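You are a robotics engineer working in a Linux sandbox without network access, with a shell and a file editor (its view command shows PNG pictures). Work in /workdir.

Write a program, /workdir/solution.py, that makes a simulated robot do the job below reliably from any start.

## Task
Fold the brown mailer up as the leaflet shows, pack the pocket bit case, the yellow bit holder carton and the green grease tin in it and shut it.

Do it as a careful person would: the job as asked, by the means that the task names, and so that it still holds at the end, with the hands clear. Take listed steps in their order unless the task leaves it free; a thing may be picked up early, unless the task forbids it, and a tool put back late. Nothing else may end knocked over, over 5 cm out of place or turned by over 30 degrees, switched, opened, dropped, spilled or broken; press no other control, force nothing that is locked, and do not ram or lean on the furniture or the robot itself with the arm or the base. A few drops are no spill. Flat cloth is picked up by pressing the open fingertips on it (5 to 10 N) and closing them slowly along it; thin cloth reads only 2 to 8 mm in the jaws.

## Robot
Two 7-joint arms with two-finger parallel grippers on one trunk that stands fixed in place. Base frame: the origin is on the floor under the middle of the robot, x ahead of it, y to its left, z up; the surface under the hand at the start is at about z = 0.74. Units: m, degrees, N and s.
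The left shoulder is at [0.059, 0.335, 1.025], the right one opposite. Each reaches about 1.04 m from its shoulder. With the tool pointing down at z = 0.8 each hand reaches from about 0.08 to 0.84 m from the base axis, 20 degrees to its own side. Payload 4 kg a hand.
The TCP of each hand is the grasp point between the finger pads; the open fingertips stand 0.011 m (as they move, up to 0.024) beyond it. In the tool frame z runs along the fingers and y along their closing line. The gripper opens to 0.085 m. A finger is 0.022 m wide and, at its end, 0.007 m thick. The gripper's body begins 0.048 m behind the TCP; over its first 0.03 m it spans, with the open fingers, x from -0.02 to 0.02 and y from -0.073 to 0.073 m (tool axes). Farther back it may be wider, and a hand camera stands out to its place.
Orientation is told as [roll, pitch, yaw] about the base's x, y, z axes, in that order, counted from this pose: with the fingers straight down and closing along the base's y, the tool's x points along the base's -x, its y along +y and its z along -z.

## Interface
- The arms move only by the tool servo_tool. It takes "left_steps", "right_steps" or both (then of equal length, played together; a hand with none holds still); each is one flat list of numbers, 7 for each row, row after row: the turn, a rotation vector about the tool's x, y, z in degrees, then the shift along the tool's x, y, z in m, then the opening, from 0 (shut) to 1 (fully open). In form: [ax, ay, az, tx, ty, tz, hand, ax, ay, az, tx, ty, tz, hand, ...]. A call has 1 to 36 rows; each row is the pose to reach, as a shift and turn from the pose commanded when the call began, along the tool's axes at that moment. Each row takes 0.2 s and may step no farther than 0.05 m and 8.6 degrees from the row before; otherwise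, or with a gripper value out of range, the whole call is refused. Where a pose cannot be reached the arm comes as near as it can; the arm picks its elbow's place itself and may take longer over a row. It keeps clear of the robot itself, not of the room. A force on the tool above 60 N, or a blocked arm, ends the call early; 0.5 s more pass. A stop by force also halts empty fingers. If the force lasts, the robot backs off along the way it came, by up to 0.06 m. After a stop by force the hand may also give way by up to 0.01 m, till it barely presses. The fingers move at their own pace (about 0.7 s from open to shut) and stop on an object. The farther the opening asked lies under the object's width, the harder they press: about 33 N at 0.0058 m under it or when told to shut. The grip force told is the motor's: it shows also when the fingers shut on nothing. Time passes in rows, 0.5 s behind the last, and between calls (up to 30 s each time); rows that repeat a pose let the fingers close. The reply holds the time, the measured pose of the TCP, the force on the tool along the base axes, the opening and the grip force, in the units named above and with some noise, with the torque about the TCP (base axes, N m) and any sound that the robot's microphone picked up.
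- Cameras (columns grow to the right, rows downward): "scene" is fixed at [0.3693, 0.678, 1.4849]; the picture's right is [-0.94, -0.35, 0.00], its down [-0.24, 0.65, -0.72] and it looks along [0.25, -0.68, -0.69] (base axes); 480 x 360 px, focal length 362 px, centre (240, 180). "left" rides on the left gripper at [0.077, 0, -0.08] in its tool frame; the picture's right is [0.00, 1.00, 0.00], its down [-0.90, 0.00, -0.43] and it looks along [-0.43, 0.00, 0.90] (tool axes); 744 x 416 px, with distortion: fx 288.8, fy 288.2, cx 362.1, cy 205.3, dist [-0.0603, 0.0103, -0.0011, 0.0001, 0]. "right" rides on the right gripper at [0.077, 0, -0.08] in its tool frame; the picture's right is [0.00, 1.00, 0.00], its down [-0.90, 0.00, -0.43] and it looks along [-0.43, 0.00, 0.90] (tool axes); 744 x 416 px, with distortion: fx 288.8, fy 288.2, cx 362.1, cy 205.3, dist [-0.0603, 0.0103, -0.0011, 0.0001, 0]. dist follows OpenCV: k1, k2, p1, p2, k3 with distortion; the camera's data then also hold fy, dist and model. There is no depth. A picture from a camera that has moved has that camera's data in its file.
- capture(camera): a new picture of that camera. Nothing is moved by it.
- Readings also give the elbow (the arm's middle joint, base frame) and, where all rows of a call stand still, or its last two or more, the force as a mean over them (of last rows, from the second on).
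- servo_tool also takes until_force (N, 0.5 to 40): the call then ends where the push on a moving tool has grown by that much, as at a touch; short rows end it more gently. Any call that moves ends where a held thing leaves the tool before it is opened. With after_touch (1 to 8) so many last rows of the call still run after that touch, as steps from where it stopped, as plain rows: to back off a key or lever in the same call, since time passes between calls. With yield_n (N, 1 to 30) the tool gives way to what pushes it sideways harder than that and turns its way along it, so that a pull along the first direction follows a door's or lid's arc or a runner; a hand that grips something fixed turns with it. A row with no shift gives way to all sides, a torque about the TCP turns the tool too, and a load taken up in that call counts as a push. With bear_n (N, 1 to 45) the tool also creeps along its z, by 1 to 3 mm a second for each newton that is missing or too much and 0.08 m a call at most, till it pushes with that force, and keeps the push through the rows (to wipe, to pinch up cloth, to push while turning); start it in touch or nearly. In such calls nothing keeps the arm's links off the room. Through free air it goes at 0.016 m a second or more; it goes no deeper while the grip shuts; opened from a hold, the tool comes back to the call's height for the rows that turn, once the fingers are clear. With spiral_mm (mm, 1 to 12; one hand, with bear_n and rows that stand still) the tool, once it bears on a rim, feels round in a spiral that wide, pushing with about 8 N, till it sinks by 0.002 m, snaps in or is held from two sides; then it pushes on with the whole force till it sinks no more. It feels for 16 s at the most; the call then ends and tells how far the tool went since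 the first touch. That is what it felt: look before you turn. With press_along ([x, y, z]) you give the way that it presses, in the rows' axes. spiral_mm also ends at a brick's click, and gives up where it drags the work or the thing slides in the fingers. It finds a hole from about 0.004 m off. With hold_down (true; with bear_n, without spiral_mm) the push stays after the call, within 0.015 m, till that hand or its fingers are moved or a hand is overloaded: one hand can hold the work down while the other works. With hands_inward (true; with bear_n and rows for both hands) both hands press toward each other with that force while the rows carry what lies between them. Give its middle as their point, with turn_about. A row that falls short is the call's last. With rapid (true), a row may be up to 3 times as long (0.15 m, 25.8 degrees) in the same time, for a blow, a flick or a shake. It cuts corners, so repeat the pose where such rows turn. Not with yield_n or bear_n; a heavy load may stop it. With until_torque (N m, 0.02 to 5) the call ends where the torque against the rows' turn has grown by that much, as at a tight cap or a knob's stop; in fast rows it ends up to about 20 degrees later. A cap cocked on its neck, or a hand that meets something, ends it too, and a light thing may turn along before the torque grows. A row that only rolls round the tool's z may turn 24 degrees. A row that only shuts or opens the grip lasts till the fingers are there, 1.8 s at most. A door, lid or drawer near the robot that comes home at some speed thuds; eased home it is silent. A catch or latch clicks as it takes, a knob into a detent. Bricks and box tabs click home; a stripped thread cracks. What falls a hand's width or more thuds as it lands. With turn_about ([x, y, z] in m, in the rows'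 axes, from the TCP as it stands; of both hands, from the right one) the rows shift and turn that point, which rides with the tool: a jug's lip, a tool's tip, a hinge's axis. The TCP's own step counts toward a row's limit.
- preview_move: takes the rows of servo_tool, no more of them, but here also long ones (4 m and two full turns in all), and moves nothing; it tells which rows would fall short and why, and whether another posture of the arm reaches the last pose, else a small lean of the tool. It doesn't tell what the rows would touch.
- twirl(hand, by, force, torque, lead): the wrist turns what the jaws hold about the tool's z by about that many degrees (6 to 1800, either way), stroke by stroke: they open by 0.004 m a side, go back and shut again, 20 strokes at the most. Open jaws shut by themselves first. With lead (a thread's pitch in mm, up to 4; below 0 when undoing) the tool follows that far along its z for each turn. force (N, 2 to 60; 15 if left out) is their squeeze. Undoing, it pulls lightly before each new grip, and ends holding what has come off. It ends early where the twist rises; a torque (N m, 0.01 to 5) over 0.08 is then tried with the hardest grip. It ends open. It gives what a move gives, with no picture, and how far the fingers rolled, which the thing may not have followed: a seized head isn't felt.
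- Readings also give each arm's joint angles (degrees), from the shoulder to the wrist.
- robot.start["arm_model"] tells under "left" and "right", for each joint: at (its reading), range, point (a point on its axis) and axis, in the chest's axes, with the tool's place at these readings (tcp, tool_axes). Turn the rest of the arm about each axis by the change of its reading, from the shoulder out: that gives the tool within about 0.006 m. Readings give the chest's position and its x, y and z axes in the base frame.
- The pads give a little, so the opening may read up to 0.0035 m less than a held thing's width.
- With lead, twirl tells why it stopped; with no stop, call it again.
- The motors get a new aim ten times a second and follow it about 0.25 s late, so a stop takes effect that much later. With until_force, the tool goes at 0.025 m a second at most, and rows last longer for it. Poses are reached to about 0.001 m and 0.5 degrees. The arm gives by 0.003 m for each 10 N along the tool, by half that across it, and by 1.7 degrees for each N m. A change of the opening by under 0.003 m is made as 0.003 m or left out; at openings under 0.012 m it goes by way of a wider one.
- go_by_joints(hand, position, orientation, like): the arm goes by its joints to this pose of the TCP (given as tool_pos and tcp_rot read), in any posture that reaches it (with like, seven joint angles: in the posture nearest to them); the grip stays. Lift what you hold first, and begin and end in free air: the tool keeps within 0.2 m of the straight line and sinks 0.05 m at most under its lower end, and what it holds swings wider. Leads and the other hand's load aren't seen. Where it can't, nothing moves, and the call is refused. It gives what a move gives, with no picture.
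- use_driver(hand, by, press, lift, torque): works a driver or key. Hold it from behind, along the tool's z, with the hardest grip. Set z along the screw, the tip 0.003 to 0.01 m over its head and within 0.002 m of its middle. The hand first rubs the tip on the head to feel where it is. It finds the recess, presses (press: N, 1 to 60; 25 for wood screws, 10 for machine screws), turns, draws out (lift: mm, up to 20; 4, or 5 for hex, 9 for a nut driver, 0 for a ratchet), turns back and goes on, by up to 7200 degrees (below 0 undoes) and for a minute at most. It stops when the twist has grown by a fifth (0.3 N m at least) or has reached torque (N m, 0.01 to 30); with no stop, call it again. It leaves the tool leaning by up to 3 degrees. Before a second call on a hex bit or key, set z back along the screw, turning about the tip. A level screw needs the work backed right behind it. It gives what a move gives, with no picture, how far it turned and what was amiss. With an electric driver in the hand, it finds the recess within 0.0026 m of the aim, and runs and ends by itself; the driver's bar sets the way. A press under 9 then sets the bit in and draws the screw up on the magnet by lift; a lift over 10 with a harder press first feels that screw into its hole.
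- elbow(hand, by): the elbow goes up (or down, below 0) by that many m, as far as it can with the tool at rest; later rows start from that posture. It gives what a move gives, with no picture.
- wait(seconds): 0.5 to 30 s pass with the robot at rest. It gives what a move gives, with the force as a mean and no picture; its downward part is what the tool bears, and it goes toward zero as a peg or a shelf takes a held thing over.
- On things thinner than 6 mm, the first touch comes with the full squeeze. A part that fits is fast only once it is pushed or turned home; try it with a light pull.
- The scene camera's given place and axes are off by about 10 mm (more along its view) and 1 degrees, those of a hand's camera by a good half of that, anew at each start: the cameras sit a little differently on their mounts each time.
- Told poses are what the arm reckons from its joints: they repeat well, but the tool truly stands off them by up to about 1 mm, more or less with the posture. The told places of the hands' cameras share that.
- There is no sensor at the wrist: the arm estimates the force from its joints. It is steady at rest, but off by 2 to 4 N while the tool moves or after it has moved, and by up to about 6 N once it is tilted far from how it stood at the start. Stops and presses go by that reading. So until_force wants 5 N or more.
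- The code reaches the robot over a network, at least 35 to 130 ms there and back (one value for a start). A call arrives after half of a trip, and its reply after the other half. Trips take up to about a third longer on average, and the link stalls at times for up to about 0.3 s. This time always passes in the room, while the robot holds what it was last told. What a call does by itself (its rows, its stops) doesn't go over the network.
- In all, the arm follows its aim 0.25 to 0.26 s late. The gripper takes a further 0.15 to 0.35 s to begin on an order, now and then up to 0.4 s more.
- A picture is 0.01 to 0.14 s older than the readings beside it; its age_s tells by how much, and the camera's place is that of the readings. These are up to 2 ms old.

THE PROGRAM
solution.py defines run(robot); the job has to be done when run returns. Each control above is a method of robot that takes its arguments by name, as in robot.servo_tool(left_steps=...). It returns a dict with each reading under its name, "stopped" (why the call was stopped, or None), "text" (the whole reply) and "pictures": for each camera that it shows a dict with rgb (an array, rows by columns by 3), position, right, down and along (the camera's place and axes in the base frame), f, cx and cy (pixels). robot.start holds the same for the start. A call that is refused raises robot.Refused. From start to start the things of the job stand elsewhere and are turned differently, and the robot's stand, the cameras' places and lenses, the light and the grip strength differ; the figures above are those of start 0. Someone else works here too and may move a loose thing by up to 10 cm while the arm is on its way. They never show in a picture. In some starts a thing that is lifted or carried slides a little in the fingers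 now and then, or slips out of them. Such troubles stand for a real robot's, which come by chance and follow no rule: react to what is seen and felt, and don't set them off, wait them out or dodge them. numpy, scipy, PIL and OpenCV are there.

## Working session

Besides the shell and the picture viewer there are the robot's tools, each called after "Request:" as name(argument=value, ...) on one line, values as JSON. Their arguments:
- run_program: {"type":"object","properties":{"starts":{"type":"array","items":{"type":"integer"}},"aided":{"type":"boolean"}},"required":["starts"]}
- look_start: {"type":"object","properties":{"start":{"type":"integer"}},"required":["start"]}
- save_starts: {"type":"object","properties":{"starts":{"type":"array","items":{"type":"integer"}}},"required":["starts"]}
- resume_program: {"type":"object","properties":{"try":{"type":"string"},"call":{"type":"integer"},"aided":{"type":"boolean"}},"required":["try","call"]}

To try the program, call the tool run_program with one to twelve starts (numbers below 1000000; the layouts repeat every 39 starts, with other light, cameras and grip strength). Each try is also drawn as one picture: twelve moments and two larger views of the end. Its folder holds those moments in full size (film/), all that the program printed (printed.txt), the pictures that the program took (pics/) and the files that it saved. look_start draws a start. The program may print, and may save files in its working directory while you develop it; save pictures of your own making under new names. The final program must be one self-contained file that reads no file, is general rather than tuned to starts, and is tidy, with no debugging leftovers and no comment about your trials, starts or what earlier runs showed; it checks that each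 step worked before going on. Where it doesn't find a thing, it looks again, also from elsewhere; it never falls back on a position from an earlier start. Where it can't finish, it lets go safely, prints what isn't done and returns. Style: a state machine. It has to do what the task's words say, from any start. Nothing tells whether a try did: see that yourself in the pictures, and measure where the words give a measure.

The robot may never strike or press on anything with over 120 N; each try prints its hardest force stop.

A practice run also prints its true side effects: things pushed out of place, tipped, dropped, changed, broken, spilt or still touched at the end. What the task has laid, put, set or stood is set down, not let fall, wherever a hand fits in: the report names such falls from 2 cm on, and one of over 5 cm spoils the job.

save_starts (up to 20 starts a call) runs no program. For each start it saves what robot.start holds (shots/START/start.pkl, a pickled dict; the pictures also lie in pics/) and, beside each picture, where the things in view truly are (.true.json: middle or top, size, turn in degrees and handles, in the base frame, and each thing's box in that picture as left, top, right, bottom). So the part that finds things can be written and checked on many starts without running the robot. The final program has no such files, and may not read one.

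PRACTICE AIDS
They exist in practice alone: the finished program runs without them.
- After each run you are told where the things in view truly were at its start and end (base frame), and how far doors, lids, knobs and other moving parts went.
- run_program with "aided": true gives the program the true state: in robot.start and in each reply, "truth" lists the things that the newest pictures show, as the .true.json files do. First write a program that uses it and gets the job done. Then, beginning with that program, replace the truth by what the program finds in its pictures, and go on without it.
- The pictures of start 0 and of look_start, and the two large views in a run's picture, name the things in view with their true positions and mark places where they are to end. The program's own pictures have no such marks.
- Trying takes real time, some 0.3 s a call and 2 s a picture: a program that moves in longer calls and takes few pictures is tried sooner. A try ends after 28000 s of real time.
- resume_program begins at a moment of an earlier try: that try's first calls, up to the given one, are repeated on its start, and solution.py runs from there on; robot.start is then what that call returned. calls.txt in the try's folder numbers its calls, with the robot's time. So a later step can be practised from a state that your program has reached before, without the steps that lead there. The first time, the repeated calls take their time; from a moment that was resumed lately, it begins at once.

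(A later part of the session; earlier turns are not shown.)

```bash
cd /workdir && wc -l dev/src/* && cat dev/mk.sh && cat dev/src/10_motion.py && cat dev/src/20_shapes.py
```

```text
  170 dev/src/10_motion.py
  109 dev/src/20_shapes.py
  242 dev/src/30_vision.py
   84 dev/src/40_poses.py
  614 dev/src/50_job.py
    5 dev/src/60_run.py
 1224 total
#!/bin/bash
# usage: dev/mk.sh [extra python lines]   (development build)
cd /workdir; cat dev/src/[1-5]*.py dev/devjob.py > solution.py; for l in "$@"; do echo "$l" >> solution.py; done; python3 -m py_compile solution.py && wc -l solution.py
import itertools
import re
from contextlib import suppress

import cv2
import numpy as np
from scipy.spatial.transform import Rotation

LEFT, RIGHT = -1, 1
NAME = {LEFT: "left", RIGHT: "right"}
TABLE = 740.0
CARD = 2.8
OPEN = 85.0
POSTURE = [-36, 19, -38, 99, 12, 67, 130]
DOWN = np.diag([-1.0, 1.0, -1.0])


class Trouble(Exception):
    """A step did not work."""


def vec(*values):
    return np.array(values, float)


def rot(axis, degrees):
    return Rotation.from_euler(axis, degrees, degrees=True).as_matrix()


def sin(degrees):
    return np.sin(np.radians(degrees))


def cos(degrees):
    return np.cos(np.radians(degrees))


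def wrap(degrees):
    return (degrees + 180) % 360 - 180


def tip_depth(gap):
    """How far the fingertips stand beyond the TCP at this opening."""
    return 24.3 - 57.15 * (1 - np.sqrt(1 - (gap / 114.3 - 0.0924) ** 2))


class Frame:
    """A frame on the table: X to the right, Y away from the robot, z up."""

    def __init__(self, x, y, yaw):
        self.x, self.y, self.yaw = x, y, yaw
        self.origin, self.axes = vec(x, y, TABLE), rot("z", yaw)

    def point(self, *local):
        return self.origin + self.axes @ vec(*local)

    def local(self, point):
        return (np.asarray(point) - self.origin) @ self.axes

    def pose(self, side, at, gap, out=0, back=0, turn=0, swing=0, spot=(0, 0)):
        """Hand pose with its fingertips at a point whose X counts toward the hand's own side.

        The upright hand has its camera toward the front. It is turned (camera inward at 90),
        leant outward, leant back and swung about the vertical, in that order. The spot
        (toward the camera, along the closing line toward the hand's own side) picks the
        point of the fingertips that is placed."""
        axes = (self.axes @ rot("z", side * swing) @ rot("x", -back) @ rot("y", side * out)
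                @ rot("z", 90 - side * turn) @ DOWN)
        tip = vec(spot[0], -side * spot[1], tip_depth(gap))
        return self.point(side * at[0], at[1], at[2]) - axes @ tip, axes, gap


class Arms:
    """Moves both hands through poses (TCP, tool axes, opening) given in the base frame."""

    def __init__(self, robot):
        self.robot, self.reply = robot, robot.start
        self.aim, self.clicks = {}, 0
        for side in NAME:
            gap = self.gap(side)
            self.aim[side] = (*self.measured(side), 0.0 if gap < 4 else min(gap, OPEN))

    def measured(self, side):
        name = NAME[side]
        return 1000 * vec(*self.reply[name + "_tool_pos"]), rot("xyz", self.reply[name + "_tcp_rot"]) @ DOWN

    def gap(self, side):
        return 1000 * self.reply[NAME[side] + "_width"]

    def gripping(self, side):
        return self.reply[NAME[side] + "_finger_force"] > 2

    def sync(self, side):
        self.aim[side] = (*self.measured(side), self.aim[side][2])

    def rows(self, side, poses, step):
        rows, (p0, r0, g0) = [], self.aim[side]
        for p1, r1, g1 in poses:
            turn = Rotation.from_matrix(r0.T @ r1).as_rotvec()
            count = int(np.ceil(max(np.linalg.norm(p1 - p0) / step, np.degrees(np.linalg.norm(turn)) / 8.3, 1) - 1e-6))
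            for part in np.arange(1, count + 1) / count:
                rows.append((p0 + part * (p1 - p0), r0 @ Rotation.from_rotvec(part * turn).as_matrix(), g0 + part * (g1 - g0)))
            p0, r0, g0 = p1, r1, g1
        return rows

    def play(self, paths, step=45.0, carrying=False, **options):
        """Runs the paths of one or both hands together, no farther than step in a row."""
        rows = {side: self.rows(side, poses, step) for side, poses in paths.items()}
        count = max(map(len, rows.values()))
        rows = {side: (path + path[-1:] * count)[:count] for side, path in rows.items()}
        for first in range(0, count, 36):
            steps = {}
            for side, path in rows.items():
                p0, r0, _ = self.aim[side]
                steps[NAME[side] + "_steps"] = [
                    round(float(value), 6) for p, r, gap in path[first:first + 36]
                    for value in (*Rotation.from_matrix(r0.T @ r).as_rotvec(degrees=True), *(p - p0) @ r0 / 1000, gap / OPEN)]
            self.reply = self.robot.servo_tool(**steps, **options)
            lines = self.reply["text"].split("\n")
            self.clicks += any("heard" in line and "click" in line for line in lines)
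            ended = self.reply["stopped"] or next((line for line in lines if "out of reach" in line), None)
            for side, path in rows.items():
                self.aim[side] = path[first:first + 36][-1]
                if ended or "bear_n" in options:
                    self.sync(side)
            if ended and "held thing" in ended and not carrying:
                done = first + int((re.findall(r"row (\d+)", ended) or [1])[0]) - 1
                return self.play({side: path[min(done, count - 1):] for side, path in rows.items()}, step, **options)
            if ended:
                raise Trouble(ended)

    def go(self, side, *poses, step=45.0, **options):
        self.play({side: poses}, step, **options)

    def arc(self, side, pose, first, last, by=6):
        """Follows a pose that depends on an angle."""
        self.go(side, *map(pose, np.linspace(first, last, int(abs(last - first) / by) + 2)))

    def jump(self, side, pose):
        """Goes to a pose by the joints, into the posture from which all the folds can be reached."""
        position, axes, _ = pose
        self.reply = self.robot.go_by_joints(hand=NAME[side], position=(position / 1000).tolist(), like=POSTURE,
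                                             orientation=Rotation.from_matrix(axes @ DOWN).as_euler("xyz", degrees=True).tolist())
        self.sync(side)
        self.go(side, pose)

    def shifted(self, side, shift, gap=None):
        p, r, now = self.aim[side]
        return p + shift, r, now if gap is None else gap

    def grip(self, side, gap):
        self.go(side, self.shifted(side, 0, gap))

    def bear(self, side, poses, force, **options):
        """Runs a path while the hand presses down."""
        self.go(side, *poses, step=12, bear_n=force, press_along=[float(value) for value in -self.aim[side][1][2]], **options)

    def press(self, side, force):
        """Presses down and keeps pressing while the other hand works."""
        self.bear(side, [self.aim[side]] * 6, force, hold_down=True)

    def withdraw(self, side, shift):
        """Takes a hand that may be pressing into free air."""
        self.go(side, self.shifted(side, vec(*shift)), step=25)
        self.sync(side)

    def wait(self, seconds):
        self.reply = self.robot.wait(seconds=seconds)


def slab(outline, low, high):
    return vec(*[(x, y, z) for z in (low, high) for x, y in outline])


def mirrored(half):
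    return [*half, *[(-x, y) for x, y in half]]


def rounded(x, y, radius):
    """The corner at (x, y) of an outline round the origin, rounded off."""
    return [(x - np.sign(x) * radius * (1 - cos(a)), y - np.sign(y) * radius * (1 - sin(a))) for a in range(0, 91, 18)]


class Body:
    """A thing made of convex parts on hinges, and what is believed of its place and angles.

    A part is (name, parent, direction from the hinge, the hinge's distance, corners).
    The turn is how far either way its yaw has to be searched."""

    def __init__(self, name, paint, parts, turn=180):
        self.name, self.paint, self.turn = name, paint, turn
        names = [part[0] for part in parts]
        self.keys = ["x", "y", "z", "yaw", "pitch", "roll"] + names[1:]
        self.values = np.zeros(len(self.keys))
        self.corners = [part[4] for part in parts]
        self.size = np.linalg.norm(np.concatenate(self.corners)[:, :2], axis=1).max()
        self.parents = [None] + [names.index(part[1]) for part in parts[1:]]
        outward = vec(*[(*part[2], 0) for part in parts])
        self.pivots = outward * vec(*[part[3] for part in parts])[:, None] + (0, 0, CARD / 2)
        self.hinges = np.cross(outward, (0, 0, 1))
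        self.moved_by = np.zeros((len(parts), len(self.keys)))
        self.moved_by[:, :6] = 1
        for index, parent in enumerate(self.parents[1:], 1):
            self.moved_by[index] = self.moved_by[parent]
            self.moved_by[index, 5 + index] = 1

    def __getitem__(self, key):
        return self.values[self.keys.index(key)]

    def __setitem__(self, key, value):
        self.values[self.keys.index(key)] = value

    @property
    def frame(self):
        return Frame(self["x"], self["y"], self["yaw"])

    def parts(self):
        return self.placed(self.values)[0]

    def placed(self, values):
        """The parts' corners, and for each value how a point p moves with it: shift + turn x p."""
        axes = Rotation.from_euler("ZYX", values[3:6], degrees=True).as_matrix()
        frames = [(axes, values[:3] + (0, 0, TABLE))]
        turns, centres = [vec(0, 0, 0)] * 3 + [vec(0, 0, 1), axes[:, 1], axes[:, 0]], [frames[0][1]] * 6
        folds = Rotation.from_rotvec(self.hinges * np.radians(np.r_[0, values[6:]])[:, None]).as_matrix()
        for parent, fold, pivot, hinge in zip(self.parents[1:], folds[1:], self.pivots[1:], self.hinges[1:]):
            axes, origin = frames[parent]
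            frames.append((axes @ fold, origin + axes @ (pivot - fold @ pivot)))
            turns.append(axes @ hinge)
            centres.append(origin + axes @ pivot)
        turns = np.radians(turns)
        shifts = np.cross(centres, turns) + np.eye(len(turns), 3)
        return [corners @ axes.T + origin for corners, (axes, origin) in zip(self.corners, frames)], shifts, turns


def mailer():
    """The blank, with X to the right and Y toward the lid."""
    def panel(name, parent, direction, hinge, outline):
        return name, parent, direction, hinge, slab(outline, 0, CARD)

    parts = [panel("base", None, (0, 0), 0, mirrored([(98.3, -51.5), (98.3, 51.5)])),
             panel("front", "base", (0, -1), 51.5, mirrored([(95, -51.5), (95, -109)])),
             panel("back", "base", (0, 1), 51.5, mirrored([(95, 51.5), (95, 109.8)])),
             panel("lid", "back", (0, 1), 109.8, mirrored([(87, 109.8), (87, 209.6)])),
             panel("tuck", "lid", (0, 1), 209.6, mirrored([(83, 209.6), *rounded(83, 261, 20)]))]
    ear = [(95, 54.5), (142, 54.5), (142, 91), (118, 108), (95, 108)]
    sides = [("front ear", "front", 95, [(x, -y) for x, y in ear]),
             ("back ear", "back", 95, ear),
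             ("wing", "lid", 87, [(87, 112), (97, 115), (112, 122), (127, 137), (137, 155), (137, 186), (87, 203)]),
             ("outer", "base", 98.3, [(98.3, -53), (156.3, -53), (156.3, 53), (98.3, 53)]),
             ("top", "outer", 156.3, [(156.3, -53), (163.1, -53), (163.1, 53), (156.3, 53)]),
             ("inner", "top", 163.1, [(163.1, -49), (219, -46), (219, 46), (163.1, 49)])]
    for side in NAME:
        for name, parent, hinge, outline in sides:
            parent = (parent, side) if parent in ("outer", "top") else parent
            parts.append(panel((name, side), parent, (side, 0), hinge, [(side * x, y) for x, y in outline]))
    return Body("brown mailer", "card", parts)


class Item(Body):
    """A thing to pack. Only its upper part, from paint_from on, has its colour."""

    def __init__(self, name, paint, size, radius, paint_from, squeeze, berth):
        self.length, self.width, self.height = size
        self.round, self.squeeze, self.berth = self.length == self.width, squeeze, berth
        outline = mirrored([*rounded(size[0] / 2, size[1] / 2, radius), *rounded(size[0] / 2, -size[1] / 2, radius)])
        super().__init__(name, paint, [("body", None, (0, 0), 0, slab(outline, paint_from, self.height))], 0 if self.round else 90)

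    def lay(self, level=0):
        self["z"], self["pitch"], self["roll"] = level, 0, 0


def items():
    """In the order of packing, each with its berth: its X in the box and the level that it lies on."""
    return [Item("pocket bit case", "purple", (96, 48, 17), 4, 9, 4, (-28, CARD)),
            Item("green grease tin", "green", (51, 51, 16), 25.5, 10, 4, (50, CARD)),
            Item("yellow bit holder carton", "yellow", (110, 36, 16), 0, 0, 3, (0, CARD + 17))]
```

```bash
cd /workdir && cat dev/src/30_vision.py
```

```text
FOUND = 0.5


def sample(image, pixels):
    pixels = pixels.astype(np.float32)
    flat = pixels.reshape(-1, pixels.shape[-2], 2)
    return cv2.remap(image, flat[..., 0], flat[..., 1], cv2.INTER_LINEAR).reshape(pixels.shape[:-1])


def ramp(values, low, high):
    return np.clip((values - low) / (high - low), 0, 1).astype(np.float32)


def filled(paint, marks):
    """The patches of paint that hold marks, with their labels and print painted over."""
    patches, _ = cv2.findContours(cv2.dilate((paint > 0.5).astype(np.uint8), np.ones((5, 5))), cv2.RETR_EXTERNAL, cv2.CHAIN_APPROX_SIMPLE)
    inside = np.zeros_like(paint)
    for patch in patches:
        left, top, width, height = cv2.boundingRect(patch)
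        if marks[top:top + height, left:left + width].sum() > 0.05 * width * height:
            cv2.fillConvexPoly(inside, cv2.convexHull(patch), 1)
    return np.maximum(paint * inside, cv2.erode(inside, np.ones((9, 9))))


class Camera:
    """What is learnt about a hand camera: the error of its mount and how the table's green looks in it."""

    def __init__(self):
        self.mount, self.green = np.zeros(6), None

    def balance(self, red, blue, light):
        """Takes the colour cast out of the log ratios of red and blue to green."""
        if self.green is None:
            table = (light > 50) & (np.abs(red - np.percentile(red[light > 50], 8)) < 0.04)
            self.green = np.median(red[table]), np.median(blue[table])
        table = (light > 50) & (np.abs(red - self.green[0]) < 0.05) & (np.abs(blue - self.green[1]) < 0.07)
        green = (np.median(red[table]), np.median(blue[table])) if table.mean() > 0.08 else self.green
        return red - green[0] - 0.14, blue - green[1] - 0.14


class View:
    """A picture without its lens distortion, sorted by colour. Colours are told against the table's green."""

    def __init__(self, picture, camera):
        self.mount = camera.mount
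        self.told = 1000 * vec(*picture["position"]), vec(picture["right"], picture["down"], picture["along"])
        self.focal, self.centre = vec(picture["f"], picture["fy"]), vec(picture["cx"], picture["cy"])
        lens = vec((self.focal[0], 0, self.centre[0]), (0, self.focal[1], self.centre[1]), (0, 0, 1))
        rgb = cv2.undistort(np.asarray(picture["rgb"], np.float32), lens, vec(*picture["dist"]))
        logs = np.log(cv2.GaussianBlur(rgb, (0, 0), 0.8) + 4)
        light = np.exp(logs[..., 1])
        red, blue = camera.balance(logs[..., 0] - logs[..., 1], logs[..., 2] - logs[..., 1], light)
        dark = (light < 48) & (np.abs(red) < 0.1) & (np.abs(blue + 0.05) < 0.15)
        dark = cv2.morphologyEx(dark.astype(np.uint8), cv2.MORPH_OPEN, np.ones((5, 5)))
        self.clear = 1 - cv2.dilate(dark, np.ones((9, 9))).astype(np.float32)
        self.table = ramp(red, -0.04, -0.1) * ramp(red, -0.25, -0.2) * ramp(np.abs(blue + 0.14), 0.14, 0.08) * self.clear
        bare = light[self.table > 0.5]
        shine = ramp(light / (np.median(bare) if len(bare) else 255), 1.3, 1.5) * ramp(blue, -0.06, -0.12) * (red < 0.14)
        self.marks = {"card": ramp(red - blue, 0.08, 0.42) * (red - blue < 1.0) * (blue < 0),
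                      "purple": ramp(np.minimum(red, blue + 0.12), 0.03, 0.2),
                      "green": ramp(red, -0.17, -0.28) * (blue < 0),
                      "yellow": ramp(red - blue, 0.7, 1.1) * (red < 0.36)}
        pale = ramp(np.minimum(red, blue + 0.06), 0.03, 0.08)
        glared = {"purple": [pale], "yellow": [self.marks["purple"], pale, shine], "green": [ramp(red - blue, -0.04, -0.09) * (blue < 0)]}
        self.paints = dict(self.marks)
        for name, more in glared.items():
            self.paints[name] = filled(np.max([self.marks[name], *more], axis=0), self.marks[name])
        self.settle()

    def settle(self):
        """Takes the camera's place from the told one and the error of its mount."""
        position, axes = self.told
        self.position = position + self.mount[:3] @ axes
        self.axes = Rotation.from_rotvec(self.mount[3:], degrees=True).as_matrix().T @ axes

    def project(self, points):
        ahead = (points - self.position) @ self.axes.T
        return np.clip(ahead[..., :2] / np.maximum(ahead[..., 2:], 10) * self.focal + self.centre, -2000, 2000)

    def on_level(self, pixel, height):
        ray = np.r_[(pixel - self.centre) / self.focal, 1] @ self.axes
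        return self.position + ray * (TABLE + height - self.position[2]) / min(ray[2], -0.05)

    def cover(self, parts):
        """The pixels that these parts cover, and each part's rim as (corners, pixels)."""
        mask, rims = np.zeros(self.clear.shape, np.uint8), []
        for corners in parts:
            pixels = self.project(corners)
            hull = cv2.convexHull(pixels.astype(np.float32), returnPoints=False)[:, 0]
            cv2.fillConvexPoly(mask, (16 * pixels[hull]).astype(np.int32), 1, shift=4)
            rims.append((corners[hull], pixels[hull]))
        return mask, rims

    def shows(self, body):
        mask = self.cover(body.parts())[0] > 0
        return self.marks[body.paint][mask].sum() > 0.15 * mask.sum()

    def patches(self, body):
        """The middles of the larger patches of the body's colour, on the level of its top."""
        marks = cv2.morphologyEx((self.marks[body.paint] > 0.6).astype(np.uint8), cv2.MORPH_CLOSE, np.ones((5, 5)))
        _, _, stats, centres = cv2.connectedComponentsWithStats(marks)
        points = [(self.on_level(centres[patch], body["z"] + body.corners[0][:, 2].max()), stats[patch, 4])
                  for patch in 1 + np.argsort(-stats[1:, 4])[:12] if stats[patch, 4] > 25]
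        return [point for point, area in points if area * (np.linalg.norm(point - self.position) / self.focal[0]) ** 2 > 0.12 * body.size ** 2]

    def outline(self, parts, spacing):
        """Points along the outline of these parts in the picture, their outward normals and their parts."""
        mask, rims = self.cover(parts)
        start, side = (np.concatenate(each) for each in zip(*[(corners, np.roll(corners, -1, 0) - corners) for corners, _ in rims]))
        run = np.concatenate([np.roll(pixels, -1, 0) - pixels for _, pixels in rims])
        owner = np.concatenate([[index] * len(pixels) for index, (_, pixels) in enumerate(rims)])
        length = np.linalg.norm(run, axis=1) + 1e-9
        ends = np.cumsum(length)
        along = np.arange(spacing / 2, ends[-1], spacing)
        edge = np.searchsorted(ends, along)
        points = start[edge] + side[edge] * (1 - (ends[edge] - along) / length[edge])[:, None]
        normals = run[edge, ::-1] * (1, -1) / length[edge, None]
        beyond = self.project(points)[None] + normals * vec(2, 4)[:, None, None]
        free = (sample((1 - mask).astype(np.float32), beyond) > 0.5).all(0) if len(points) else np.zeros(0, bool)
        return points[free], normals[free], owner[edge][free]

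    def edges(self, paint, pixels, normals, reach):
        """How far out from these pixels the paint ends, and how sure that is (nan where hidden)."""
        steps = np.arange(-reach - 3, reach + 3.1, 0.5)
        line = pixels[:, None] + normals[:, None] * steps[:, None]
        drop = cv2.filter2D(sample(self.paints[paint], line), -1, vec([2, 3, 3, 2, 0, -2, -3, -3, -2]) / 10)
        best = 6 + np.argmax((drop * (1 - 0.3 * (steps / (reach + 3)) ** 2))[:, 6:-6], axis=1)
        rows = np.arange(len(pixels))
        before, peak, after = (drop[rows, best + k] for k in (-1, 0, 1))
        offset = steps[best] + 0.25 * np.clip((after - before) / np.maximum(2 * peak - before - after, 1e-3), -1, 1)
        clear = sample(self.clear, line) > 0.5
        sure = ramp(peak, 0.2, 0.5) * clear[rows, best]
        return offset, np.where(clear[:, len(steps) // 2] | (sure > 0), sure, np.nan)


def search(body, view, span, turn):
    """Moves the body over the table, within a span and a turn, to where its outline matches best."""
    step = np.clip(body.size / 30, 3, 7)
    line = np.arange(-round(span / step), round(span / step) + 1) * step
    shifts = np.stack(np.meshgrid(line, line, 0), -1).reshape(-1, 1, 3)
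    grain = step * max(1, view.focal[0] / np.linalg.norm(body.frame.origin - view.position))
    paint = cv2.GaussianBlur(view.paints[body.paint], (0, 0), grain / 3)
    best, count = (-1, body.values), int(np.radians(turn) * body.size / step / 2)
    for yaw in np.linspace(-turn, turn, 2 * count + 1) * (count > 0):
        values = body.values + yaw * np.eye(len(body.keys))[3]
        points, normals, _ = view.outline(body.placed(values)[0], 1.6 * grain)
        if len(points) > 8:
            pixels, across = view.project(points + shifts), normals * grain * 0.6
            scores = (sample(paint, pixels - across) - sample(paint, pixels + across)).sum(1) / (len(points) + 5)
            values[:3] += shifts[scores.argmax(), 0]
            best = max(best, (scores.max(), values), key=lambda each: each[0])
    body.values = best[1]


def scan(body, view, hinge, angles):
    """Sets a hinge to the angle that explains the picture best; a tie keeps the present angle."""
    paint = view.paints[body.paint]
    gain, now, scores = (2 * paint - 1) * np.maximum(view.clear, paint), body[hinge], []
    for angle in (now, *angles):
        body[hinge] = angle
        mask, _ = view.cover(body.parts())
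        scores.append((float(gain[mask > 0].sum()) - 3 * abs(angle - now), angle))
    body[hinge] = max(scores)[1]


def refine(body, views, spreads, reaches=(9, 6, 4, 3, 2), mounts=()):
    """Fits the values named in spreads, and these camera mounts, to the body's outline.

    Tells which share of the outline in sight then lies on an edge of the body's paint."""
    unknowns = [body.values, *mounts]
    spread = np.r_[[spreads.get(key, 1e-3) for key in body.keys], ([8] * 3 + [1] * 3) * len(mounts)]
    prior = np.r_[body.values, np.zeros(6 * len(mounts))]
    for reach in reaches:
        matrix, pull = np.diag(spread ** -2.0), (prior - np.concatenate(unknowns)) / spread ** 2
        parts, shifts, turns = body.placed(body.values)
        matches = []
        for view in views:
            points, normals, owners = view.outline(parts, 3)
            if not len(points):
                continue
            offset, sure = view.edges(body.paint, view.project(points), normals, reach)
            matches.extend(((sure > 0.5) & (np.abs(offset) < 1.8))[~np.isnan(sure)])
            ahead = (points - view.position) @ view.axes.T
            slope = normals * view.focal / ahead[:, 2:]
            slope = np.c_[slope, -(slope * ahead[:, :2]).sum(1) / ahead[:, 2]]
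            way = slope @ view.axes
            rates = [(way @ shifts.T + np.cross(points, way) @ turns.T) * body.moved_by[owners]]
            rates += [-np.c_[slope, np.radians(np.cross(ahead, slope))] * (mount is view.mount) for mount in mounts]
            rates, weight = np.hstack(rates), 0.3 * np.nan_to_num(sure) / (1 + (2.5 * offset / reach) ** 2) ** 2
            matrix += rates.T @ (rates * weight[:, None])
            pull += rates.T @ (weight * offset)
        change = np.split(np.linalg.solve(matrix, pull), len(body.values) + 6 * np.arange(len(mounts)))
        for unknown, part in zip(unknowns, change):
            unknown += part
        for view in views:
            view.settle()
    return sum(matches) / (len(matches) + 5)


def spot(body, view):
    """Looks for a body on the green table at every patch of its colour; tells how well the best one fits."""
    ring = (body.size + 12) * vec(*[(cos(angle), sin(angle), 0) for angle in range(0, 360, 10)])
    start, best = body.values.copy(), (0, body.values)
    for point in view.patches(body):
        if sample(np.maximum(view.table, view.paints["card"]), view.project(point + ring)).mean() > (0.3 if isinstance(body, Item) else 0.1):
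            body.values = np.r_[point[:2], start[2:]]
            search(body, view, max(0.4 * body.size, 42), body.turn)
            search(body, view, 24, min(body.turn, 6))
            fit = refine(body, [view], {"x": 20, "y": 20, "z": 2, "yaw": 10})
            best = max(best, (fit, body.values), key=lambda each: each[0])
    body.values = best[1] if best[0] > FOUND else start
    body["z"] = start[2]
    return best[0]


class Table:
    """A map of the places where bare table has been seen."""
    CELL = 2

    def __init__(self):
        self.cells = np.stack(np.meshgrid(np.arange(200, 1000, self.CELL), np.arange(-650, 650, self.CELL), TABLE), -1)[:, :, 0]
        self.bare = np.zeros(self.cells.shape[:2], np.uint8)

    def add(self, view):
        seen = sample(view.table, view.project(self.cells)) * ((self.cells - view.position) @ view.axes[2] > 50)
        self.bare |= cv2.morphologyEx((seen > 0.5).astype(np.uint8), cv2.MORPH_OPEN, np.ones((5, 5)))

    def front_edge(self):
        """The x of the table's edge; the green is made out from a little way in."""
        rows = (np.abs(self.cells[:, 0, 1]) < 300) & self.bare.any(1)
        return np.percentile(self.cells[0, self.bare[rows].argmax(1), 0], 30) - 6

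    def covered(self, parts):
        mask = np.zeros_like(self.bare)
        for corners in parts:
            cv2.fillConvexPoly(mask, cv2.convexHull(np.int32((corners - self.cells[0, 0])[:, :2] / self.CELL + 0.5)), 1)
        return mask

    def distance(self, mask):
        return self.CELL * cv2.distanceTransform((mask == 0).astype(np.uint8), cv2.DIST_L2, 5)
```

```bash
cd /workdir && cat dev/src/40_poses.py && sed -n 1,300p dev/src/50_job.py
```

```text
def upright(point, yaw, gap):
    return point + vec(0, 0, tip_depth(gap)), rot("z", yaw) @ DOWN, gap


def parked(side):
    return upright(vec(450, -side * 380, TABLE + 230), -side * 45, 40)


def lookout(box, side):
    """Beside the mailer, clear of it and of the other hand, with all of it in the picture."""
    return Frame(box.x, box.y, -90).pose(side, (215, -45, 185), 40, out=40, turn=50)


def under_lid(box, angle, x=58):
    """The left fingers under the tuck flap, with the back wall at this angle."""
    depth = 11 * abs(cos(angle)) + 13 * abs(sin(angle)) + 1.4
    at = x, 51.5 + 178 * cos(angle) + depth * sin(angle), 1.4 + 178 * sin(angle) - depth * cos(angle)
    return box.pose(LEFT, at, 0, out=72, turn=90, swing=np.interp(angle, [70, 140], [0, 25]))


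def under_front(box, angle):
    """The left fingers as a ramp under the edge of the front wall."""
    along, outside = vec(-cos(angle), sin(angle)), vec(-sin(angle), -cos(angle))
    overlap = np.interp(angle, [0, 35], [28, 12]) * (vec(-sin(30), cos(30)) if angle < 60 else along)
    return box.pose(LEFT, (65, *(vec(-51.5, 1.4) + 57.5 * along + 1.4 * outside - overlap)), 0, back=-30, spot=(-11, 0))


def behind_ear(box, side, end, angle):
    """Shut fingers on the outside of an ear; the end is 1 at the back wall and -1 at the front."""
    depth = 1.4 + 11 * abs(cos(angle)) + 4 * abs(sin(angle))
    x, inward = 95 + 36 * cos(angle) + depth * sin(angle), 36 * sin(angle) - depth * cos(angle)
    y = 53.6 - inward if end > 0 else inward - 51.5
    return box.pose(side, (x, y, 19), 0, out=45, swing=np.interp(angle, [90, 150], [0, -15]) * (end > 0))


def beside_wall(box, side, x, z, out=46, gap=0):
    """The outer fingertip at a side wall, with the closing line across it."""
    return box.pose(side, (x, -14, z), gap, out=out, spot=(0, gap / 2))


def on_front(box, side, gap, away=0):
    return box.pose(side, (35 + away / 2, -51.8, 21.4 + away), gap, out=35, back=-1, turn=90)


def on_lid(box, side, angle, gap, away=0):
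    radius = 105 + away / 2
    return box.pose(side, (76 + 0.87 * away, 51.5 + radius * cos(angle), 1.4 + radius * sin(angle)), gap, out=60, back=90 - angle, turn=90)


def on_side(box, side, gap, away=0):
    return box.pose(side, (94.9, -5 - away * sin(30), 30 + away * cos(30)), gap, back=-30)


def on_tuck(box, side, angle, gap, away=0):
    radius = 27 + 0.17 * away
    return box.pose(side, (52 + away, 53 - radius * sin(angle), 159.5 + radius * cos(angle)), gap, out=80, back=-angle, turn=270)


def at_wing(box, side, x, y, gap):
    """The front fingertip at this distance behind the upright lid, level with the wing's tip."""
    return box.pose(side, (x, 52.5 + y, 113), gap, out=80, turn=90, spot=(0, gap / 2))


def behind_wing(box, side, angle):
    depth = np.interp(angle, [0, 60, 110], [13, 7, 2])
    return at_wing(box, side, 87 + 35 * cos(angle) + depth * sin(angle), depth * cos(angle) - 35 * sin(angle),
                   np.interp(angle, [30, 80, 110, 145], [0, 45, 45, 34]))


def astride_tuck(box, side, angle, tuck=112):
    """One finger on the lid and one on the tuck flap, which keeps the flap bent in while the lid comes down."""
    back = np.interp(angle, [0, 20, 62, 90], [0, 0, -27, -15])
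    corner = vec(52.5 - 99.8 * sin(angle), 59.7 + 99.8 * cos(angle))
    tip = corner + 30 * vec(-sin(angle + tuck), cos(angle + tuck)) + 1.4 * vec(cos(angle + tuck), sin(angle + tuck))
    outside = vec(cos(angle), sin(angle))
    gap = (1.4 - (tip - corner) @ outside) / (vec(cos(back), -sin(back)) @ outside)
    return box.pose(side, (40, *tip), gap, back=back, turn=90, spot=(0, gap / 2))


def over_lid(box, side, angle, back=0):
    at = 40, 52.5 - 72 * sin(angle) + 1.4 * cos(angle), 59.7 + 72 * cos(angle) + 1.4 * sin(angle)
    return box.pose(side, at, 55, back=back, turn=90, spot=(0, -27.5))


REACH = 728
GRIP_DEPTH = 9
BERTH_Y = -7
LOCKED = {"outer": 89.5, "top": 92.5, "inner": 87, "front ear": 89.4, "back ear": 89.4}


def require(condition, complaint):
    if not condition:
        raise Trouble(complaint)


class Load:
    """An item in a hand, and the poses by which it has come."""

    def __init__(self, side, item, hand, lean):
        self.side, self.item, self.hand, self.lean, self.trail = side, item, hand, lean, []

    def follow(self, hand):
        """Moves the item's believed pose along with the hand."""
        (p0, r0), (p1, r1), values = self.hand, hand, self.item.values
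        values[:3] = p1 + r1 @ r0.T @ (values[:3] + (0, 0, TABLE) - p0) - (0, 0, TABLE)
        values[3:] = (Rotation.from_matrix(r1 @ r0.T) * Rotation.from_euler("ZYX", values[3:], degrees=True)).as_euler("ZYX", degrees=True)
        self.hand = hand


class Job:
    """The state machine. Each state does one step, checks it and names the next state."""

    def __init__(self, robot):
        self.robot, self.arms = robot, Arms(robot)
        self.box, self.items = mailer(), items()
        self.slack = {hinge: 2.0 for hinge in self.box.keys[6:]}
        self.unsure, self.holds, self.locked, self.packed = {}, {}, [], []
        self.cameras = self.table = self.edge = self.needed = self.load = None

    # Looking

    def look(self, side):
        return View(self.robot.capture(camera=NAME[side])["pictures"][NAME[side]], self.cameras[side])

    def see(self, side):
        """Measures the mailer from where the hand stands, and first of all the hinges that have been worked on."""
        view, box = self.look(side), self.box
        for hinge, angle in self.unsure.items():
            box[hinge] = angle
        start = box.values.copy()
        for span, turn in ((14, 4), (126, 35), (126, 180)):
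            box.values = start.copy()
            search(box, view, span, turn)
            for hinge in self.unsure:
                scan(box, view, hinge, range(-40, 131, 4))
            if refine(box, [view], {"x": 10, "y": 10, "yaw": 5, **self.slack, **dict.fromkeys(self.unsure, 10)}) > FOUND:
                self.unsure = {}
                return box.frame
        box.values = start
        raise Trouble("the mailer is not where it was, or not in the shape it should have")

    def inspect(self, side):
        self.arms.go(side, lookout(self.box.frame, side))
        return self.see(side)

    def overviews(self):
        """Pictures of the table from ever new places."""
        for x, y, yaw in ((520, 330, 10), (640, 200, 90), (480, 120, 10), (640, 400, 170), (400, 330, 90)):
            for side in (RIGHT, LEFT):
                self.arms.go(side, parked(side), upright(vec(x, -side * y, TABLE + 250), -side * yaw, 40))
                yield self.look(side)
                self.arms.go(side, upright(vec(450, -side * 380, TABLE + 230), -side * 80, 40), parked(side))

    def find(self, body, views):
        """Finds a body in the first of these pictures that shows it, or else looks about for it."""
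        require(any(spot(body, view) > FOUND for view in itertools.chain(views, self.overviews())), f"the {body.name} is not to be seen")

    # Holding

    def hold(self, side, part):
        """Has this hand, and no other, hold the mailer down by its front wall, its lid or its side wall."""
        arms = self.arms
        if self.holds.get(side) != part:
            if part == "lid":
                self.hold(-side, "front")
            else:
                self.release(-side)
            self.release(side)
            box = self.inspect(side)
            if part == "lid":
                angle = min(self.box["back"], 85)
                arms.go(side, box.pose(side, (200, 20, 190), 70, out=45, turn=45), on_lid(box, side, angle, 70, 90), on_lid(box, side, angle, 70))
                arms.go(side, *[on_lid(box, side, angle, 0)] * 4)
                arms.arc(side, lambda angle: on_lid(box, side, angle, 0), angle, 91)
                self.box["back"] = 90
            else:
                grip = on_front if part == "front" else on_side
                arms.go(side, grip(box, side, 40, 90), grip(box, side, 40))
                arms.go(side, *[grip(box, side, 0)] * 4)
                self.box["front"] = 89.3
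            self.holds[side] = part
            arms.press(side, 8 if part == "lid" else 10)
            require(1 < arms.gap(side) < 13, f"the fingers have missed the mailer's {part}")
        self.release(-side)

    def release(self, side):
        if self.holds.pop(side, None):
            self.arms.grip(side, 40)
            self.arms.withdraw(side, -110 * self.arms.aim[side][1][:, 2])
            self.arms.go(side, lookout(self.box.frame, side))

    def drag(self, x, near, far):
        """Slides the mailer with both hands till it is square to the table's edge, at most near before or far beyond x."""
        arms = self.arms
        for _ in range(12):
            box, askew = self.box.frame, wrap(-90 - self.box["yaw"])
            if -near < box.x - x < far and abs(box.y) < 12 and abs(askew) < 3:
                return
            turn = np.clip(askew, -60, 60)
            by_flaps = abs(askew) < 40 and box.x - 185 * abs(sin(askew)) > self.edge + 10
            ahead, apart, slant = (15, 185, -turn) if by_flaps else (40, 100, -turn / 2)
            middle = box.point(0, ahead, 0)
            way = (vec(x + ahead, 0, TABLE) - middle) * (turn == askew)
            back = np.interp(middle[0], [500, 700], [0, -22])

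            def pressing(side, part, z):
                point = middle + part * way + rot("z", slant + part * turn) @ (0, -side * apart, 0)
                return Frame(*point[:2], -90).pose(side, (0, 0, z), 0, out=10, back=back, turn=10)

            arms.play({side: [pressing(side, 0, z) for z in (160, 30)] for side in NAME})
            arms.play({side: [pressing(side, 0, 8)] for side in NAME}, step=12)
            arms.play({side: [arms.aim[side]] * 3 for side in NAME}, bear_n=13)
            beyond = 1.05 + 1 / (np.linalg.norm(way) + abs(turn))
            arms.play({side: [arms.shifted(side, pressing(side, part, 0)[0] - pressing(side, 0, 0)[0])
                              for part in np.linspace(0, beyond, 2 + int(abs(turn) / 12))[1:]] for side in NAME}, step=12, bear_n=13)
            arms.play({side: [arms.shifted(side, vec(0, 0, 110))] for side in NAME}, step=25)
            self.box["yaw"] += turn
            self.box.values[:2] = (middle + way - rot("z", self.box["yaw"]) @ (0, ahead, 0))[:2]
            for side in NAME:
                arms.sync(side)
            arms.play({side: [lookout(self.box.frame, side)] for side in NAME})
            self.see(RIGHT)
        raise Trouble("the mailer does not slide into place")

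    def slide(self, x):
        """Slides the mailer along with the right hand, which presses on its floor, and lets it go."""
        self.arms.bear(RIGHT, [self.arms.shifted(RIGHT, vec(x - self.box["x"], 0, 0))], 15)
        self.box["x"] += 0.92 * (x - self.box["x"])
        self.arms.withdraw(RIGHT, (0, 0, 90))

    def workplace(self):
        return max(505, self.edge + 90)

    # Carrying

    def grasp(self, item):
        """The hand, its frame and its outward lean for taking an item across its width.

        Far out the hand leans, and comes askew so that the closing fingers turn the item."""
        side = LEFT if item["y"] > 0 else RIGHT
        shoulder = vec(59, -side * 335, 1025)
        toward = shoulder - item.frame.origin
        inward = np.degrees(np.arctan2(side * toward[1], side * toward[0]))
        for lean in range(0, 55, 6):
            middle, askew = (inward + 270) % 360 - 270 if lean else -90, 90 if item.round else max(lean - 24, 0)
            off = (item["yaw"] - middle + 90) % 180 - 90
            frame = Frame(item["x"], item["y"], middle + off - np.clip(off, -askew, askew))
            position, axes, _ = frame.pose(side, (0, 0, 70), OPEN, out=lean, back=-4, turn=90)
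            if np.linalg.norm(position - 309.5 * axes[:, 2] - shoulder) < REACH:
                return side, frame, lean
        raise Trouble(f"the {item.name} lies out of reach")

    def pick(self, item):
        """Comes down on an item once two pictures show it at rest, and lifts it a little."""
        arms, side, still = self.arms, None, 0

        def over(height, gap):
            return frame.pose(side, (0, 0, item.height - GRIP_DEPTH + 6 * sin(lean) + height), gap, out=lean, back=-4, turn=90)

        for _ in range(10):
            last, (side, frame, lean) = side, self.grasp(item)
            if still == 2 and side == last:
                break
            if side != last:
                still = 0
                arms.go(-side, parked(-side))
                arms.go(side, upright(vec(min(frame.x, 650), -side * max(abs(frame.y), 250), TABLE + 170), -side * 120, OPEN))
            pose, aimed = over(25 if still else 70, OPEN), item.frame.origin
            arms.go(side, pose)
            self.find(item, [self.look(side)])
            still = still + 1 if np.linalg.norm(item.frame.origin - aimed) < 6 and np.allclose(arms.aim[side][0], pose[0]) else 0
        else:
            raise Trouble(f"the {item.name} does not lie still")
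        wide = OPEN if lean > 24 else item.width + 16
        arms.go(side, over(20, wide), step=15)
        arms.go(side, over(0, wide), until_force=15)
        arms.go(side, *[over(0, item.width + 3)] * 2, *[over(0, item.width - item.squeeze)] * 4)
        require(arms.gripping(side), f"the fingers have missed the {item.name}")
        item["yaw"] = frame.yaw
        self.load = Load(side, item, arms.measured(side), lean)
        self.carry(over(25, item.width - item.squeeze), step=12)

    def carry(self, *poses, step=30.0):
        """Moves the carried item and measures how it then sits in the fingers."""
        side, item = self.load.side, self.load.item
        self.load.trail += [self.arms.aim[side], *poses[:-1]]
        self.arms.go(side, *poses, step=step, carrying=True)
        self.load.follow(self.arms.measured(side))
        seen = self.measure(item, side, {"x": 4, "y": 4, "z": 0.3, "yaw": 1, "pitch": 2})
        require(seen and self.arms.gripping(side), f"the {item.name} has slipped out of the fingers")

    def measure(self, item, side, spreads):
        """Fits an item near its believed place; tells whether its colour shows there."""
        view = self.look(side)
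        refine(item, [view], spreads, reaches=(16, 10, 6, 4, 3, 2))
        return view.shows(item)

    def unload(self, gap, *retreat):
        side = self.load.side
        self.arms.go(side, *[self.arms.shifted(side, 0, gap)] * 4)
        self.load = None
        self.arms.go(side, *[self.arms.shifted(side, vec(*shift)) for shift in retreat], step=15)

    def set_aside(self):
        """Sets the carried item down on bare table, out of the way of the folding and in reach of an upright hand."""
        arms, table, side, item = self.arms, self.table, self.load.side, self.load.item
        taken = self.needed | table.covered([other.parts()[0] for other in self.items if other is not item])
        free = table.bare | (table.distance(table.covered(item.parts())) < 12)
        span = np.linalg.norm(table.cells[..., :2] - (59, -side * 335), axis=-1)
        merit = np.minimum(table.distance(taken | (1 - free)), item.size + 30) - 0.03 * np.linalg.norm(table.cells - item.frame.origin, axis=-1)
        merit[(span > 685) | (span < 290 + 310 * sin(self.load.lean)) | (-side * table.cells[..., 1] < 200)] = -np.inf
        self.carry(arms.shifted(side, table.cells.reshape(-1, 3)[merit.argmax()] - item.frame.origin))
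        arms.go(side, arms.shifted(side, vec(0, 0, 1.5 - item["z"])), step=6)
        item.lay()
        self.unload(item.width + 14, (0, 0, 70))
        arms.go(side, upright(arms.aim[side][0] + (-40, 0, 70), -side * 120, 40), parked(side))

    def nudge(self, side, start, goal):
        """Presses shut fingertips on an item in or beside the box and slides it along; both places are in the box's frame."""
        arms, box = self.arms, self.box.frame
        x = np.clip(start[0], -66, 66) if abs(start[0]) < 95 else side * max(abs(start[0]), 122)
        arms.go(side, *[box.pose(side, (side * x, y, z), 0, back=np.interp(y, [-15, 26], [0, -24]), turn=90)
                        for y, z in ((-40, 170), (start[1], 110), (start[1], 64))], step=25)
        arms.bear(side, [arms.aim[side]] * 22, 9)
        arms.bear(side, [arms.shifted(side, box.axes @ np.r_[goal - start, 0] * part) for part in np.linspace(0, 1, 15)], 9)
        arms.withdraw(side, -110 * arms.aim[side][1][:, 2])

    # Recovering

    def let_go(self):
        """Puts a carried item back and takes both hands into free air, the holding hand last."""
        arms = self.arms
        if self.load:
            if arms.gripping(self.load.side):
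                with suppress(Trouble):
                    arms.go(self.load.side, *reversed(self.load.trail), step=12)
            self.load.follow(arms.measured(self.load.side))
            self.load.item.lay()
        for side in sorted(NAME, key=self.holds.__contains__):
            with suppress(Trouble):
                arms.grip(side, min(arms.gap(side) + 14, OPEN))
                arms.withdraw(side, -70 * arms.aim[side][1][:, 2])
            with suppress(Trouble):
                arms.withdraw(side, (0, 0, max(TABLE + 270 - arms.aim[side][0][2], 0)))
            with suppress(Trouble, self.robot.Refused):
                arms.jump(side, parked(side))
        self.load, self.holds = None, {}

    def run(self, state):
        failures, instead = {}, {self.lock_side_wall: self.crease_side_wall, self.pack: self.seek_item}
        while state:
            try:
                failures[state], state = 0, state()
            except (Trouble, self.robot.Refused) as trouble:
                print(f"{state.__name__}: {trouble}")
                self.let_go()
                failures[state] = failures.get(state, 0) + 1
                if failures[state] > 3:
                    print(f"Not done: {state.__name__.replace('_', ' ')} and the steps after it.")
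                    return
                state = instead.get(state, state)
        print("The mailer is folded, packed and shut.")

    # States

    def survey(self):
        """Finds the things and the table's edge, and learns how each hand camera sits from pictures of the blank."""
        arms, box = self.arms, self.box
        self.cameras, self.table = {side: Camera() for side in NAME}, Table()
        views = {side: [self.look(side)] for side in NAME}
        for side in NAME:
            arms.jump(side, parked(side))
        self.find(box, views[LEFT] + views[RIGHT])
        x, y, _ = box.frame.point(0, 50, 0)
        middle = Frame(np.clip(x, 450, 590), np.clip(y, -90, 90), -90)
        for side in NAME:
            for pose in (parked(side), lookout(Frame(self.box["x"], middle.y, -90), side), middle.pose(side, (50, -50, 220), 40, turn=5),
                         middle.pose(side, (60, 0, 200), 40, out=20, turn=90), middle.pose(side, (80, 10, 170), 40, turn=175)):
                arms.go(side, pose)
                views[side].append(self.look(side))
            arms.go(side, middle.pose(side, (200, -30, 220), 40, turn=90), parked(side))
        self.calibrate(views[LEFT] + views[RIGHT])
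        for view in views[LEFT] + views[RIGHT]:
            self.table.add(view)
```

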